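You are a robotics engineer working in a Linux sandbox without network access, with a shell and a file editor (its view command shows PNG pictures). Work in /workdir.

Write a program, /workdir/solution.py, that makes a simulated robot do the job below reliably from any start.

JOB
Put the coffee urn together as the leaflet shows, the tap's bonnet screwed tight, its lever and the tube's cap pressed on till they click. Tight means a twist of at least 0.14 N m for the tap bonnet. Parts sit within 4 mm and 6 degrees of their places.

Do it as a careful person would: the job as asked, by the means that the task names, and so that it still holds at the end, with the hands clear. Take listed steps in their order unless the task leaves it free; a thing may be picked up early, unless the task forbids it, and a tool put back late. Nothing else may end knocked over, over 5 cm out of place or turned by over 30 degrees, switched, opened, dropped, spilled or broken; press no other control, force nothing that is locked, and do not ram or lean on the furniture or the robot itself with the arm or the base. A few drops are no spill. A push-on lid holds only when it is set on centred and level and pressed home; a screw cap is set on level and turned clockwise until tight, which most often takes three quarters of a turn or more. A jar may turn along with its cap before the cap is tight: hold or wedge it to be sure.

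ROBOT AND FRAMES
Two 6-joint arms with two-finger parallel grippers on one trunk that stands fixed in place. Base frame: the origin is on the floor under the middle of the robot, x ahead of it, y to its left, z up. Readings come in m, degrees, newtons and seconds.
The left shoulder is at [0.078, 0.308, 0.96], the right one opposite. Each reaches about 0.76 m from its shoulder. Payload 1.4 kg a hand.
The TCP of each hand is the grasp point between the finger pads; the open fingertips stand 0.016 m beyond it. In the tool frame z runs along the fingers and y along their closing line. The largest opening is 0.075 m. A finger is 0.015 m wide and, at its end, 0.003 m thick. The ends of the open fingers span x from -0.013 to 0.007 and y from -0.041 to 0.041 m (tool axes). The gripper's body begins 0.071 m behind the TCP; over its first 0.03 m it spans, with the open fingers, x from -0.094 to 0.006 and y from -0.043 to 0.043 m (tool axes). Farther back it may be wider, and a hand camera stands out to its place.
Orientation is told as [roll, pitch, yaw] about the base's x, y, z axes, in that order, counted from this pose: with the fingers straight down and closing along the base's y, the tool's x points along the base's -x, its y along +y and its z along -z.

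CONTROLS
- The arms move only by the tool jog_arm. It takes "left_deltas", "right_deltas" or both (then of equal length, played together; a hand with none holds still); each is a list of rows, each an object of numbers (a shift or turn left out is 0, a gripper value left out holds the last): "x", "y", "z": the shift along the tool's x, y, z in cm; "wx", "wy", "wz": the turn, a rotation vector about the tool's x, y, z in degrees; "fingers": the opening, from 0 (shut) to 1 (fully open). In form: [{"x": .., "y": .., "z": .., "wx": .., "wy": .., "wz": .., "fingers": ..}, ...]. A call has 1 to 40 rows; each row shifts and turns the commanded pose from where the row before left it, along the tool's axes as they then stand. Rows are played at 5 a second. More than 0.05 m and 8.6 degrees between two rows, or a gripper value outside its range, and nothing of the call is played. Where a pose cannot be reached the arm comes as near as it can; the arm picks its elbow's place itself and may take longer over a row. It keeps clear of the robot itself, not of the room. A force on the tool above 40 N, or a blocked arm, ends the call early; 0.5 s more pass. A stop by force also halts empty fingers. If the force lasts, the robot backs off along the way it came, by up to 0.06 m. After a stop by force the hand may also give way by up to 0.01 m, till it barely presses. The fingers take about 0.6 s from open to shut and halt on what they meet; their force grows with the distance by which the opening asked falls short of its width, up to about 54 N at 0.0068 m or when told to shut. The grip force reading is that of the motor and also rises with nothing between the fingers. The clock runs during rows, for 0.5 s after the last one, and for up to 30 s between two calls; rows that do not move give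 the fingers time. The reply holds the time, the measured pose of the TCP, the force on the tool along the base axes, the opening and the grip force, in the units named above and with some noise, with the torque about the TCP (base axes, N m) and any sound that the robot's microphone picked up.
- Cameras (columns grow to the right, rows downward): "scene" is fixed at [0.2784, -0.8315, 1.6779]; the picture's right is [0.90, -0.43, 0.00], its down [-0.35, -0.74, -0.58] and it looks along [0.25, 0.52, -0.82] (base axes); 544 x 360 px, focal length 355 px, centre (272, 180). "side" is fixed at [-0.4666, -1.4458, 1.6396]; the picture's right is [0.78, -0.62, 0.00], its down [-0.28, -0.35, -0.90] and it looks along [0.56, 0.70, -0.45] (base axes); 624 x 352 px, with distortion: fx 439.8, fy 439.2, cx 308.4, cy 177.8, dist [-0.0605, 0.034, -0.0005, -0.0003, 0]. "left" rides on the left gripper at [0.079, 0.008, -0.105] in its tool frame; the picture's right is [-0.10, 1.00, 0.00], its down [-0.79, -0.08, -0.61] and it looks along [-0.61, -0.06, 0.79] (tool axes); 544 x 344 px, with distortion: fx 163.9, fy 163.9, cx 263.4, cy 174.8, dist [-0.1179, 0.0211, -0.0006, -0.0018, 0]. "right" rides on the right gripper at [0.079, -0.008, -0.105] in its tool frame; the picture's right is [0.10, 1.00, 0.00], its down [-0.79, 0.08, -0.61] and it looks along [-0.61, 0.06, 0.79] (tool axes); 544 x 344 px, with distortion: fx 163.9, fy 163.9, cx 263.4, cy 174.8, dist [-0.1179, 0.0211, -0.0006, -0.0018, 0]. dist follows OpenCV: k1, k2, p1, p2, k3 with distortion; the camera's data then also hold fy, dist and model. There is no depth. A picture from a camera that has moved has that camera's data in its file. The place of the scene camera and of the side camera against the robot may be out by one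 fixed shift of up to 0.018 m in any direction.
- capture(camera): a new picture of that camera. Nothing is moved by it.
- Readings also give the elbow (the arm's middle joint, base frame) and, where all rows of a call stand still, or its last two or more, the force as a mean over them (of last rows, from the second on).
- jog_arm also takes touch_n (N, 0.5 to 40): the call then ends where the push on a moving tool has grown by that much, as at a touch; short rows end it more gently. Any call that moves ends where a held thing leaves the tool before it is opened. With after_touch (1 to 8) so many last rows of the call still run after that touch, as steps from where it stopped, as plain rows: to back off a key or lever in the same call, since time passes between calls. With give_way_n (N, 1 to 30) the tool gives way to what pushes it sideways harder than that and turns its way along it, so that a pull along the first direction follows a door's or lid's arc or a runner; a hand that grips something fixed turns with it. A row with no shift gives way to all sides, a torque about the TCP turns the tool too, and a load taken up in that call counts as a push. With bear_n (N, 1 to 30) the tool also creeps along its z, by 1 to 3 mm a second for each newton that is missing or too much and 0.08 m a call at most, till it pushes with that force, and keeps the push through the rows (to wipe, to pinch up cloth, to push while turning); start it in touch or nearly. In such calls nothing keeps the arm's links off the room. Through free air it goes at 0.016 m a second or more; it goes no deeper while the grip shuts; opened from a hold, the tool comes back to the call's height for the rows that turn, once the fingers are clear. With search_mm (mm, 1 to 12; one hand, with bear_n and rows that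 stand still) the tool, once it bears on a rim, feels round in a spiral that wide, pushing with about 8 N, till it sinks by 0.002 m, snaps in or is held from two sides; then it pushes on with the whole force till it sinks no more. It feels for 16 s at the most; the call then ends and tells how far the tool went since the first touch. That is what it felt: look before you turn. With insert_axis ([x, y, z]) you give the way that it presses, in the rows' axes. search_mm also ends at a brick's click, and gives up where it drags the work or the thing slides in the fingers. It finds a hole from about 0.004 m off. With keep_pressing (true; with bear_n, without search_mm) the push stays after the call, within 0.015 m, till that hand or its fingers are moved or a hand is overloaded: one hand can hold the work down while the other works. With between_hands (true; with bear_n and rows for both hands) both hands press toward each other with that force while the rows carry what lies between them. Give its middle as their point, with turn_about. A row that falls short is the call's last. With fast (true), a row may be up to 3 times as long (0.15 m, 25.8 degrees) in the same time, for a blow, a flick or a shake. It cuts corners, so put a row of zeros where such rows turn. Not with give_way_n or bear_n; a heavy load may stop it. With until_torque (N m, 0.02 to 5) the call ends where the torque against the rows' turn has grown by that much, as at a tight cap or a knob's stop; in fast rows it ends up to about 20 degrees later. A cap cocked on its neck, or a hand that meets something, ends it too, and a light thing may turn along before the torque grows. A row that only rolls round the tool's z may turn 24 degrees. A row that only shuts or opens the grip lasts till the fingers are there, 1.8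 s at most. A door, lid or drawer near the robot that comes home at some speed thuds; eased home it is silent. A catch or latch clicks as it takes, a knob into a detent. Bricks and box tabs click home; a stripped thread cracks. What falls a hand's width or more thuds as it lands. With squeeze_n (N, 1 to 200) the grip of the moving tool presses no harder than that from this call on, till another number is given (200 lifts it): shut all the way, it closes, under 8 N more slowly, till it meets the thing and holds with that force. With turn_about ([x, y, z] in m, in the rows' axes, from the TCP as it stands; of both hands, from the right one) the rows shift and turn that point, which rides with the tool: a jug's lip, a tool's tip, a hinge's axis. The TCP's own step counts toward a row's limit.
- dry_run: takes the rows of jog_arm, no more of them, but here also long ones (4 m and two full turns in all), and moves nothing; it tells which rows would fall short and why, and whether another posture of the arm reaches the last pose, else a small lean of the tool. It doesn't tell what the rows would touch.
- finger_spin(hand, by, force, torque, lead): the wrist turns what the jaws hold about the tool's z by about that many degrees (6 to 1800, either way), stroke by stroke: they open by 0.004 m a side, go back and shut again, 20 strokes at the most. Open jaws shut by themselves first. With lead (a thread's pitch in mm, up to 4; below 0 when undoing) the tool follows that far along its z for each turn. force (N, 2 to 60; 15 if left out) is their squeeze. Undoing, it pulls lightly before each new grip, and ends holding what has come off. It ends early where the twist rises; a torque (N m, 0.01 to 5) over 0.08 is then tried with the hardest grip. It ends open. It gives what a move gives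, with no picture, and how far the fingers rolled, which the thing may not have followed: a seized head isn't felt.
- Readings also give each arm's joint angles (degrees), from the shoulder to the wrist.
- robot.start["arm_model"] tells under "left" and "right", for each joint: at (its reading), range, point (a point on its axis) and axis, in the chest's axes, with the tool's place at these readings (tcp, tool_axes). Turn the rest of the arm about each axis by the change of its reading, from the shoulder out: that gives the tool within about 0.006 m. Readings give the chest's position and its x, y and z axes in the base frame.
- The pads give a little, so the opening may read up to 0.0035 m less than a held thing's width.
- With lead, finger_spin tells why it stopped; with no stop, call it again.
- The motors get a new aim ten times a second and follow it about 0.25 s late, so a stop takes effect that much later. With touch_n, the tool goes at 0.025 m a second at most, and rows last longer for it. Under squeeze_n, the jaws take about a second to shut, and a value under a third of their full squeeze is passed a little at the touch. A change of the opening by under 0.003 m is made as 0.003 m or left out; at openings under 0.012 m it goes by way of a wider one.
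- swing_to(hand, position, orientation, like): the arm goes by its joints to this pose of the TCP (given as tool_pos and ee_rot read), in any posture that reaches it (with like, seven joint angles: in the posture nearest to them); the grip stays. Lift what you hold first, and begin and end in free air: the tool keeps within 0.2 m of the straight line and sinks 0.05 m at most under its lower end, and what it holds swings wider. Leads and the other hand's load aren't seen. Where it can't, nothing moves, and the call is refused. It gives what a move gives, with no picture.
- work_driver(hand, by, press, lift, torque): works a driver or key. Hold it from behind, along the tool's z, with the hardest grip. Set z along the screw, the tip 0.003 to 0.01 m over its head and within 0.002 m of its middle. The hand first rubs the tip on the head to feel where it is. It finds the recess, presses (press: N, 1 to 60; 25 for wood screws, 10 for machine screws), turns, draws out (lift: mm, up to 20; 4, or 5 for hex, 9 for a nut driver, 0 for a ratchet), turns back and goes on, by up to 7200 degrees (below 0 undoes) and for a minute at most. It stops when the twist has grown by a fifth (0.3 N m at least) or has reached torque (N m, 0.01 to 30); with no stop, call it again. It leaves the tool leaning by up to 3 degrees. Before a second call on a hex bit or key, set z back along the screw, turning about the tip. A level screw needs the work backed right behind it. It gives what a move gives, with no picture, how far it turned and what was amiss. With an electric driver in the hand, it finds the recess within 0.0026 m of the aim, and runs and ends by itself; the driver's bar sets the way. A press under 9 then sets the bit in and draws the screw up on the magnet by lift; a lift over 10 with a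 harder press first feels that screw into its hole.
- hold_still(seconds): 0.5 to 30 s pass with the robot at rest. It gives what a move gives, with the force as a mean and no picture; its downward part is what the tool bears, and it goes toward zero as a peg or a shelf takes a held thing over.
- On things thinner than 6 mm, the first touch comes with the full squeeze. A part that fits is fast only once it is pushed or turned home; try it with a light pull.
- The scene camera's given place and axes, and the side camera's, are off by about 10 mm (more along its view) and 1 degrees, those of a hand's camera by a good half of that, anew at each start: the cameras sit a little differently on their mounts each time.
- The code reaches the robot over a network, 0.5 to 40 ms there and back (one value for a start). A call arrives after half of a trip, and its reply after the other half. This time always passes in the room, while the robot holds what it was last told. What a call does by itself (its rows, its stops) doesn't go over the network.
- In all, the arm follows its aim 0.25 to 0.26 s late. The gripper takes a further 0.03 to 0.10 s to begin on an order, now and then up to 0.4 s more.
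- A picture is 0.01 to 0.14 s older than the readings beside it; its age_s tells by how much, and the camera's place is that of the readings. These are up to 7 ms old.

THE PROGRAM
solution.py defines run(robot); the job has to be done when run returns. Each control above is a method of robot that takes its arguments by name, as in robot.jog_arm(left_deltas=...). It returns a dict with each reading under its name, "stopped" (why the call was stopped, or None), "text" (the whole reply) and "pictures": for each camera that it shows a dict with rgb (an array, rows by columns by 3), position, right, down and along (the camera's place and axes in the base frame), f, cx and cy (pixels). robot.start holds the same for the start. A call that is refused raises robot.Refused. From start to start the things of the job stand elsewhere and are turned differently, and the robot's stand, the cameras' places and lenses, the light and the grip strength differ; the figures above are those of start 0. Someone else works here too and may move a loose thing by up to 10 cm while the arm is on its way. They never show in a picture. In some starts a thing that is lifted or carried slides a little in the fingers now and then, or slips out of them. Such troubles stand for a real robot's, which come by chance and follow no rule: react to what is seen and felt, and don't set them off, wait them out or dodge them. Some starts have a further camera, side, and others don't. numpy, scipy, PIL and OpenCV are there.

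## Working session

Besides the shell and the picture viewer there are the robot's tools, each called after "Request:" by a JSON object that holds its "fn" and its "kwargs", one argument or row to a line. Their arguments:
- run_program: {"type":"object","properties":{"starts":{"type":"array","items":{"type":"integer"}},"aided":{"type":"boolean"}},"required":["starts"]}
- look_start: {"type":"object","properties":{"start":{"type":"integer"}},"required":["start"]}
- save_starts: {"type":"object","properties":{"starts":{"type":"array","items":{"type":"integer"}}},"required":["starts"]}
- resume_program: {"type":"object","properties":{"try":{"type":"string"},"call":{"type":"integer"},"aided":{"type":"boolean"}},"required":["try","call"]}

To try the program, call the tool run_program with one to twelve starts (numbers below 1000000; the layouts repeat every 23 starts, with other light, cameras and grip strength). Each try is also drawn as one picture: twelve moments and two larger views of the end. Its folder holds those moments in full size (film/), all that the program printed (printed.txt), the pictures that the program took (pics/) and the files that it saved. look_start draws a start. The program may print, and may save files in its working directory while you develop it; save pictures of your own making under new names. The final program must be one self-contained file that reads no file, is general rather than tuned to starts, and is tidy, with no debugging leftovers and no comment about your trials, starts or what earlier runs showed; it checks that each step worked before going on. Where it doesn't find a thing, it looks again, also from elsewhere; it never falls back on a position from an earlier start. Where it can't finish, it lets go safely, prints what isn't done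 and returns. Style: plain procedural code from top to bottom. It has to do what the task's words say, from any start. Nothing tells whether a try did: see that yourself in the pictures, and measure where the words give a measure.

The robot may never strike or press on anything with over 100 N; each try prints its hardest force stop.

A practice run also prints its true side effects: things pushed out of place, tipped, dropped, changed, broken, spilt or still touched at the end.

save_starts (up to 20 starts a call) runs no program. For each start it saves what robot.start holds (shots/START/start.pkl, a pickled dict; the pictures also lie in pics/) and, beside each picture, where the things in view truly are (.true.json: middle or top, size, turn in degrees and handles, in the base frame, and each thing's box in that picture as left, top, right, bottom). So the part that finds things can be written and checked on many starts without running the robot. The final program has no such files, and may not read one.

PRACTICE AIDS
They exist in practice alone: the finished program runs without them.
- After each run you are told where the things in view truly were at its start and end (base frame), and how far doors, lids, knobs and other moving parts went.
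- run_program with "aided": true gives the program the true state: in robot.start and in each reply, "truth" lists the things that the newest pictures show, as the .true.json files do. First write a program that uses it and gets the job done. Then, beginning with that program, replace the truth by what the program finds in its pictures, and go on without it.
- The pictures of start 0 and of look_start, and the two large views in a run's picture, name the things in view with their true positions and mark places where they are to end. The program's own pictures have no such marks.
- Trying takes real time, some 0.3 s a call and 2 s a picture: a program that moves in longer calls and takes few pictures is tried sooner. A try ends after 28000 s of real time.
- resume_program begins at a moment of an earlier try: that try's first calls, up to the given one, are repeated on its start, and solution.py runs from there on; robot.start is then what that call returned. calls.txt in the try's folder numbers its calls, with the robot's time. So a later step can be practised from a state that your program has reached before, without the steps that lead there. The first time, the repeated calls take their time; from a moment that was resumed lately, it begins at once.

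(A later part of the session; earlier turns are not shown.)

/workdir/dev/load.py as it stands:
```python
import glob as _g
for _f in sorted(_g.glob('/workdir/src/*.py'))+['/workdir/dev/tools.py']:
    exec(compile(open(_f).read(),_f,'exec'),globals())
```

Request:
{"fn": "run_program", "kwargs": {
  "starts": [0,1,2,4,5,6,7,9,13,22],
  "aided": true
}}

```text
start 0: the program ran to its end; ended at 708 s after 489 calls; force stops 0; side effects: none; picture: runs/032_start0/film.png
truly, at the start (base frame, m): coffee urn middle [0.675, -0.125, 0.87], turned -89.0 degrees; tap plunger middle [0.495, 0.223, 0.789], turned -96.0 degrees; tap spring middle [0.489, 0.168, 0.77], turned -96.0 degrees; sight tube middle [0.478, 0.054, 0.831], turned -96.0 degrees; pump stem middle [0.463, -0.062, 0.835], turned 10.0 degrees; coffee basket middle [0.667, -0.376, 0.775], turned 168.0 degrees; spreader plate middle [0.523, -0.587, 0.748], turned 16.0 degrees; urn lid middle [0.764, 0.185, 0.764], turned -28.0 degrees; tap bonnet middle [0.574, 0.159, 0.749], turned -34.0 degrees; tap lever middle [0.484, 0.111, 0.788], turned -96.0 degrees; tube cap middle [0.462, -0.271, 0.752], turned -2.0 degrees; tap parts board middle [0.486, 0.138, 0.756], turned -96.0 degrees
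truly, at the end (base frame, m): coffee urn middle [0.489, -0.097, 0.87], turned -87.0 degrees; tap plunger middle [0.366, -0.102, 0.845], turned -151.0 degrees; sight tube middle [0.465, -0.197, 0.91], turned -77.0 degrees; pump stem middle [0.53, -0.095, 0.885], turned 3.0 degrees; coffee basket middle [0.53, -0.096, 0.937], turned -158.0 degrees; spreader plate middle [0.531, -0.095, 0.972], turned 70.0 degrees; urn lid middle [0.53, -0.094, 1.015], turned -66.0 degrees; tap bonnet middle [0.366, -0.103, 0.851], turned -69.0 degrees; tap lever middle [0.366, -0.102, 0.887], turned -87.0 degrees; tube cap middle [0.465, -0.197, 0.99], turned -28.0 degrees

start 1: the program ran to its end; ended at 940 s after 690 calls; force stops 0; side effects: none; picture: runs/032_start1/film.png
truly, at the start (base frame, m): coffee urn middle [0.681, 0.04, 0.87], turned 173.0 degrees; tap plunger middle [0.41, 0.359, 0.789], turned -70.0 degrees; tap spring middle [0.428, 0.307, 0.77], turned -70.0 degrees; sight tube middle [0.467, 0.199, 0.831], turned -70.0 degrees; pump stem middle [0.603, -0.175, 0.835], turned 36.0 degrees; coffee basket middle [0.686, -0.365, 0.775], turned -1.0 degrees; spreader plate middle [0.494, -0.385, 0.748], turned 46.0 degrees; urn lid middle [0.653, 0.388, 0.764], turned -162.0 degrees; tap bonnet middle [0.427, -0.027, 0.749], turned -24.0 degrees; tap lever middle [0.448, 0.253, 0.788], turned -70.0 degrees; tube cap middle [0.368, -0.243, 0.752], turned -64.0 degrees; tap parts board middle [0.439, 0.279, 0.756], turned -70.0 degrees
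truly, at the end (base frame, m): coffee urn middle [0.533, 0.029, 0.87], turned 156.0 degrees; tap plunger middle [0.583, 0.141, 0.845], turned -113.0 degrees; sight tube middle [0.453, 0.095, 0.91], turned -83.0 degrees; pump stem middle [0.515, -0.01, 0.885], turned 58.0 degrees; coffee basket middle [0.515, -0.011, 0.937], turned 35.0 degrees; spreader plate middle [0.516, -0.01, 0.972], turned 82.0 degrees; urn lid middle [0.515, -0.01, 1.015], turned 155.0 degrees; tap bonnet middle [0.582, 0.141, 0.851], turned -83.0 degrees; tap lever middle [0.583, 0.141, 0.887], turned -23.0 degrees; tube cap middle [0.453, 0.095, 0.99], turned -27.0 degrees
Trouble: the right hand was stopped: stopped in row 4 (right hand): the held thing left the tool; the commanded pose is now the measured one
Trouble: the pump stem has slipped out of the right hand

start 2: the program ran to its end; ended at 877 s after 578 calls; force stops 0; side effects: none; picture: runs/032_start2/film.png
truly, at the start (base frame, m): coffee urn middle [0.633, 0.112, 0.87], turned -84.0 degrees; tap plunger middle [0.434, 0.339, 0.789], turned -99.0 degrees; tap spring middle [0.425, 0.284, 0.77], turned -99.0 degrees; sight tube middle [0.407, 0.171, 0.831], turned -99.0 degrees; pump stem middle [0.41, -0.375, 0.835], turned -125.0 degrees; coffee basket middle [0.612, -0.175, 0.775], turned -85.0 degrees; spreader plate middle [0.56, -0.378, 0.748], turned -108.0 degrees; urn lid middle [0.678, 0.407, 0.764], turned -78.0 degrees; tap bonnet middle [0.451, 0.44, 0.749], turned 171.0 degrees; tap lever middle [0.416, 0.227, 0.788], turned -99.0 degrees; tube cap middle [0.429, 0.0, 0.752], turned 105.0 degrees; tap parts board middle [0.421, 0.255, 0.756], turned -99.0 degrees
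truly, at the end (base frame, m): coffee urn middle [0.499, -0.006, 0.87], turned -45.0 degrees; tap plunger middle [0.413, -0.092, 0.845], turned -148.0 degrees; sight tube middle [0.55, -0.095, 0.91], turned -109.0 degrees; pump stem middle [0.528, 0.024, 0.885], turned -80.0 degrees; coffee basket middle [0.528, 0.024, 0.937], turned -60.0 degrees; spreader plate middle [0.528, 0.025, 0.972], turned -63.0 degrees; urn lid middle [0.53, 0.024, 1.015], turned -124.0 degrees; tap bonnet middle [0.413, -0.093, 0.851], turned 109.0 degrees; tap lever middle [0.413, -0.092, 0.887], turned -44.0 degrees; tube cap middle [0.55, -0.096, 0.99], turned 93.0 degrees
Trouble: the right arm does not reach

start 4: the program ran to its end; ended at 882 s after 646 calls; force stops 1, the hardest at 48 N; side effects: none; picture: runs/032_start4/film.png
truly, at the start (base frame, m): coffee urn middle [0.637, 0.149, 0.87], turned 96.0 degrees; tap plunger middle [0.397, 0.396, 0.789], turned -85.0 degrees; tap spring middle [0.401, 0.341, 0.77], turned -85.0 degrees; sight tube middle [0.411, 0.227, 0.831], turned -85.0 degrees; pump stem middle [0.427, -0.193, 0.835], turned -180.0 degrees; coffee basket middle [0.612, -0.1, 0.775], turned -98.0 degrees; spreader plate middle [0.588, -0.328, 0.748], turned 59.0 degrees; urn lid middle [0.604, 0.41, 0.764], turned -91.0 degrees; tap bonnet middle [0.425, 0.537, 0.749], turned -2.0 degrees; tap lever middle [0.406, 0.284, 0.788], turned -85.0 degrees; tube cap middle [0.475, -0.051, 0.752], turned 126.0 degrees; tap parts board middle [0.404, 0.312, 0.756], turned -85.0 degrees
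truly, at the end (base frame, m): coffee urn middle [0.5, 0.115, 0.87], turned 178.0 degrees; tap plunger middle [0.503, 0.237, 0.845], turned -122.0 degrees; sight tube middle [0.402, 0.147, 0.91], turned -104.0 degrees; pump stem middle [0.498, 0.073, 0.885], turned -162.0 degrees; coffee basket middle [0.498, 0.074, 0.937], turned -81.0 degrees; spreader plate middle [0.498, 0.074, 0.972], turned 97.0 degrees; urn lid middle [0.498, 0.071, 1.015], turned -134.0 degrees; tap bonnet middle [0.504, 0.237, 0.851], turned -81.0 degrees; tap lever middle [0.503, 0.237, 0.887], turned -3.0 degrees; tube cap middle [0.401, 0.147, 0.99], turned 13.0 degrees; tap parts board middle [0.404, 0.312, 0.756], turned -85.0 degrees
Trouble: the right arm was stopped: stopped in row 11 (right hand): the force on the tool passed its limit at 48 N (the readings are from after the stop); the commanded pose is now the measured one
Trouble: the tube cap did not go in

start 5: the program ran to its end; ended at 851 s after 602 calls; force stops 0; side effects: none; picture: runs/032_start5/film.png
truly, at the start (base frame, m): coffee urn middle [0.665, 0.141, 0.87], turned 178.0 degrees; tap plunger middle [0.343, 0.416, 0.789], turned -86.0 degrees; tap spring middle [0.347, 0.361, 0.77], turned -86.0 degrees; sight tube middle [0.356, 0.246, 0.831], turned -86.0 degrees; pump stem middle [0.42, 0.14, 0.835], turned -131.0 degrees; coffee basket middle [0.597, -0.119, 0.775], turned 180.0 degrees; spreader plate middle [0.532, -0.34, 0.748], turned -81.0 degrees; urn lid middle [0.625, 0.467, 0.764], turned 94.0 degrees; tap bonnet middle [0.43, 0.251, 0.749], turned 78.0 degrees; tap lever middle [0.352, 0.303, 0.788], turned -86.0 degrees; tube cap middle [0.381, 0.0, 0.752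], turned 27.0 degrees; tap parts board middle [0.35, 0.331, 0.756], turned -86.0 degrees
truly, at the end (base frame, m): coffee urn middle [0.5, 0.113, 0.87], turned 170.0 degrees; tap plunger middle [0.519, 0.234, 0.845], turned -141.0 degrees; tap spring middle [0.52, 0.234, 0.844], turned -56.0 degrees; sight tube middle [0.406, 0.158, 0.91], turned -79.0 degrees; pump stem middle [0.492, 0.071, 0.885], turned -131.0 degrees; coffee basket middle [0.492, 0.071, 0.937], turned -161.0 degrees; spreader plate middle [0.492, 0.071, 0.972], turned -41.0 degrees; urn lid middle [0.493, 0.071, 1.015], turned 55.0 degrees; tap bonnet middle [0.52, 0.234, 0.851], turned 124.0 degrees; tap lever middle [0.519, 0.234, 0.887], turned -10.0 degrees; tube cap middle [0.406, 0.158, 0.99], turned -23.0 degrees; tap parts board middle [0.35, 0.331, 0.756], turned -86.0 degrees
Trouble: the pump stem is not where it was

start 6: the program ran to its end; ended at 1334 s after 943 calls; force stops 0; side effects: none; picture: runs/032_start6/film.png
truly, at the start (base frame, m): coffee urn middle [0.701, -0.04, 0.87], turned -166.0 degrees; tap plunger middle [0.44, 0.278, 0.789], turned -99.0 degrees; tap spring middle [0.432, 0.223, 0.77], turned -99.0 degrees; sight tube middle [0.414, 0.11, 0.831], turned -99.0 degrees; pump stem middle [0.447, -0.232, 0.835], turned -171.0 degrees; coffee basket middle [0.626, -0.325, 0.775], turned -179.0 degrees; spreader plate middle [0.467, -0.529, 0.748], turned 26.0 degrees; urn lid middle [0.666, 0.293, 0.764], turned -86.0 degrees; tap bonnet middle [0.475, -0.133, 0.749], turned -70.0 degrees; tap lever middle [0.423, 0.166, 0.788], turned -99.0 degrees; tube cap middle [0.418, -0.043, 0.752], turned 118.0 degrees; tap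 parts board middle [0.427, 0.194, 0.756], turned -99.0 degrees
truly, at the end (base frame, m): coffee urn middle [0.559, -0.088, 0.87], turned -145.0 degrees; tap plunger middle [0.489, 0.013, 0.845], turned -120.0 degrees; sight tube middle [0.462, -0.122, 0.91], turned -125.0 degrees; pump stem middle [0.582, -0.123, 0.885], turned -157.0 degrees; coffee basket middle [0.582, -0.123, 0.937], turned -155.0 degrees; spreader plate middle [0.583, -0.122, 0.972], turned 86.0 degrees; urn lid middle [0.598, 0.336, 0.764], turned -83.0 degrees; tap bonnet middle [0.489, 0.013, 0.851], turned -68.0 degrees; tap lever middle [0.489, 0.013, 0.887], turned -146.0 degrees; tube cap middle [0.461, -0.121, 0.99], turned 113.0 degrees
Trouble: the right hand was stopped: stopped in row 4 (right hand): the held thing left the tool; the commanded pose is now the measured one
Trouble: the pump stem has slipped out of the right hand
Trouble: the right hand was stopped: stopped in row 4 (right hand): the held thing left the tool; the commanded pose is now the measured one
Trouble: the pump stem has slipped out of the right hand
Trouble: the urn lid is not where it was
Trouble: the urn lid is not where it was
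Trouble: the urn lid is not where it was
Trouble: the urn lid is not where it was
Trouble: the urn lid is not where it was
Trouble: the urn lid is not where it was
Trouble: the urn lid is not where it was
Trouble: the urn lid is not where it was
Trouble: the urn lid is not where it was
Trouble: the urn lid is not where it was
Trouble: the urn lid is not where it was

start 7: the program ran to its end; ended at 478 s after 332 calls; force stops 1, the hardest at 40 N; side effects: none; picture: runs/032_start7/film.png
truly, at the start (base frame, m): coffee urn middle [0.607, 0.006, 0.87], turned -87.0 degrees; tap plunger middle [0.405, 0.434, 0.789], turned -73.0 degrees; tap spring middle [0.421, 0.381, 0.77], turned -73.0 degrees; sight tube middle [0.454, 0.271, 0.831], turned -73.0 degrees; pump stem middle [0.516, -0.211, 0.835], turned 54.0 degrees; coffee basket middle [0.701, -0.264, 0.775], turned 140.0 degrees; spreader plate middle [0.556, -0.468, 0.748], turned 170.0 degrees; urn lid middle [0.63, 0.411, 0.764], turned -125.0 degrees; tap bonnet middle [0.534, 0.202, 0.749], turned 54.0 degrees; tap lever middle [0.438, 0.326, 0.788], turned -73.0 degrees; tube cap middle [0.399, 0.066, 0.752], turned -163.0 degrees; tap parts board middle [0.43, 0.352, 0.756], turned -73.0 degrees
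truly, at the end (base frame, m): coffee urn middle [0.507, -0.027, 0.87], turned -89.0 degrees; tap plunger middle [0.386, -0.033, 0.846], turned -127.0 degrees; sight tube middle [0.454, 0.271, 0.831], turned -73.0 degrees; pump stem middle [0.516, -0.211, 0.835], turned 54.0 degrees; coffee basket middle [0.701, -0.264, 0.775], turned 140.0 degrees; spreader plate middle [0.556, -0.468, 0.748], turned 170.0 degrees; urn lid middle [0.63, 0.411, 0.764], turned -125.0 degrees; tap bonnet middle [0.478, 0.158, 0.749], turned 115.0 degrees; tap lever middle [0.438, 0.326, 0.788], turned -73.0 degrees; tube cap middle [0.399, 0.066, 0.752], turned -163.0 degrees; tap parts board middle [0.43, 0.352, 0.756], turned -73.0 degrees
Trouble: the left arm was stopped: stopped in row 22 (left hand): the arm was blocked; the commanded pose is now the measured one
Trouble: the left arm was stopped: stopped in row 15 (left hand): the force on the tool passed its limit at 40 N (the readings are from after the stop); the commanded pose is now the measured one
Trouble: the left arm was stopped: stopped in row 15 (left hand): the arm was blocked (forearm on something outside); the commanded pose is now the measured one
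Trouble: the left arm was stopped: stopped in row 15 (left hand): the arm was blocked (forearm on something outside); the commanded pose is now the measured one
Trouble: the left arm was stopped: stopped in row 15 (left hand): the arm was blocked (forearm on something outside); the commanded pose is now the measured one
Trouble: the left arm was stopped: stopped in row 16 (left hand): the arm was blocked; the commanded pose is now the measured one
Trouble: the left arm was stopped: stopped in row 15 (left hand): the arm was blocked (forearm on something outside); the commanded pose is now the measured one
Trouble: the left arm was stopped: stopped in row 14 (left hand): the arm was blocked (forearm on something outside); the commanded pose is now the measured one
Trouble: the left arm was stopped: stopped in row 16 (left hand): the arm was blocked (forearm on something outside); the commanded pose is now the measured one
Trouble: the left arm was stopped: stopped in row 15 (left hand): the arm was blocked (forearm on something outside); the commanded pose is now the measured one
Trouble: the left arm was stopped: stopped in row 16 (left hand): the arm was blocked (forearm on something outside); the commanded pose is now the measured one
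Trouble: the left arm was stopped: stopped in row 15 (left hand): the arm was blocked (forearm on something outside); the commanded pose is now the measured one
Trouble: the left arm was stopped: stopped in row 20 (left hand): the arm was blocked (forearm on something outside); the commanded pose is now the measured one
Trouble: the left arm was stopped: stopped in row 14 (left hand): the arm was blocked; the commanded pose is now the measured one
Trouble: the tap bonnet did not go in

start 9: the program ran to its end; ended at 742 s after 502 calls; force stops 0; side effects: none; picture: runs/032_start9/film.png
truly, at the start (base frame, m): coffee urn middle [0.644, -0.012, 0.87], turned -15.0 degrees; tap plunger middle [0.453, 0.37, 0.789], turned -110.0 degrees; tap spring middle [0.434, 0.318, 0.77], turned -110.0 degrees; sight tube middle [0.395, 0.21, 0.831], turned -110.0 degrees; pump stem middle [0.336, -0.242, 0.835], turned 37.0 degrees; coffee basket middle [0.648, -0.383, 0.775], turned -74.0 degrees; spreader plate middle [0.414, -0.503, 0.748], turned -67.0 degrees; urn lid middle [0.712, 0.324, 0.764], turned -103.0 degrees; tap bonnet middle [0.431, -0.114, 0.749], turned 150.0 degrees; tap lever middle [0.414, 0.263, 0.788], turned -110.0 degrees; tube cap middle [0.49, -0.232, 0.752], turned 117.0 degrees; tap parts board middle [0.424, 0.29, 0.756], turned -110.0 degrees
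truly, at the end (base frame, m): coffee urn middle [0.473, 0.024, 0.87], turned -54.0 degrees; tap plunger middle [0.374, -0.049, 0.845], turned -162.0 degrees; tap spring middle [0.374, -0.049, 0.844], turned -84.0 degrees; sight tube middle [0.508, -0.073, 0.91], turned -124.0 degrees; pump stem middle [0.507, 0.048, 0.885], turned 73.0 degrees; coffee basket middle [0.507, 0.047, 0.937], turned -18.0 degrees; spreader plate middle [0.507, 0.048, 0.972], turned -1.0 degrees; urn lid middle [0.509, 0.048, 1.015], turned -127.0 degrees; tap bonnet middle [0.374, -0.048, 0.851], turned 114.0 degrees; tap lever middle [0.374, -0.049, 0.887], turned -51.0 degrees; tube cap middle [0.509, -0.074, 0.99], turned 109.0 degrees
Trouble: the coffee basket is not where it was

start 13: the program ran to its end; ended at 769 s after 536 calls; force stops 0; side effects: none; picture: runs/032_start13/film.png
truly, at the start (base frame, m): coffee urn middle [0.56, 0.549, 0.87], turned 145.0 degrees; tap plunger middle [0.076, 0.565, 0.789], turned -51.0 degrees; tap spring middle [0.11, 0.522, 0.77], turned -51.0 degrees; sight tube middle [0.183, 0.433, 0.831], turned -51.0 degrees; pump stem middle [0.368, 0.362, 0.835], turned 57.0 degrees; coffee basket middle [0.51, 0.196, 0.775], turned 129.0 degrees; spreader plate middle [0.684, 0.025, 0.748], turned 2.0 degrees; urn lid middle [0.344, 0.779, 0.764], turned 51.0 degrees; tap bonnet middle [0.185, 0.558, 0.749], turned -162.0 degrees; tap lever middle [0.147, 0.477, 0.788], turned -51.0 degrees; tube cap middle [0.259, 0.484, 0.752], turned -171.0 degrees; tap parts board middle [0.129, 0.499, 0.756], turned -51.0 degrees
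truly, at the end (base frame, m): coffee urn middle [0.521, 0.488, 0.87], turned -154.0 degrees; tap plunger middle [0.466, 0.598, 0.845], turned -103.0 degrees; sight tube middle [0.419, 0.47, 0.91], turned -138.0 degrees; pump stem middle [0.539, 0.449, 0.885], turned 63.0 degrees; coffee basket middle [0.539, 0.45, 0.937], turned -165.0 degrees; spreader plate middle [0.54, 0.449, 0.972], turned 46.0 degrees; urn lid middle [0.54, 0.451, 1.015], turned 5.0 degrees; tap bonnet middle [0.467, 0.598, 0.851], turned 86.0 degrees; tap lever middle [0.466, 0.598, 0.887], turned -151.0 degrees; tube cap middle [0.419, 0.47, 0.99], turned -155.0 degrees; tap parts board middle [0.129, 0.499, 0.756], turned -51.0 degrees
Trouble: the coffee urn is not where it was
Trouble: the tap lever has slipped out of the left hand

start 22: the program ran to its end; ended at 822 s after 599 calls; force stops 0; side effects: none; picture: runs/032_start22/film.png
truly, at the start (base frame, m): coffee urn middle [0.608, -0.077, 0.87], turned -82.0 degrees; tap plunger middle [0.428, 0.298, 0.789], turned -102.0 degrees; tap spring middle [0.416, 0.244, 0.77], turned -102.0 degrees; sight tube middle [0.393, 0.132, 0.831], turned -102.0 degrees; pump stem middle [0.324, -0.366, 0.835], turned 87.0 degrees; coffee basket middle [0.597, -0.332, 0.775], turned 2.0 degrees; spreader plate middle [0.465, -0.603, 0.748], turned 36.0 degrees; urn lid middle [0.798, 0.216, 0.764], turned -21.0 degrees; tap bonnet middle [0.373, -0.237, 0.749], turned 171.0 degrees; tap lever middle [0.404, 0.187, 0.788], turned -102.0 degrees; tube cap middle [0.479, -0.316, 0.752], turned 73.0 degrees; tap parts board middle [0.41, 0.215, 0.756], turned -102.0 degrees
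truly, at the end (base frame, m): coffee urn middle [0.509, -0.067, 0.87], turned -94.0 degrees; tap plunger middle [0.387, -0.057, 0.845], turned -143.0 degrees; tap spring middle [0.387, -0.057, 0.844], turned -113.0 degrees; sight tube middle [0.474, -0.165, 0.91], turned -135.0 degrees; pump stem middle [0.551, -0.07, 0.885], turned 133.0 degrees; coffee basket middle [0.551, -0.069, 0.937], turned 18.0 degrees; spreader plate middle [0.552, -0.07, 0.972], turned 91.0 degrees; urn lid middle [0.551, -0.069, 1.015], turned -45.0 degrees; tap bonnet middle [0.387, -0.058, 0.851], turned -160.0 degrees; tap lever middle [0.387, -0.057, 0.887], turned -94.0 degrees; tube cap middle [0.473, -0.164, 0.99], turned 99.0 degrees
Trouble: the urn lid is not where it was
Trouble: the urn lid is not where it was
```

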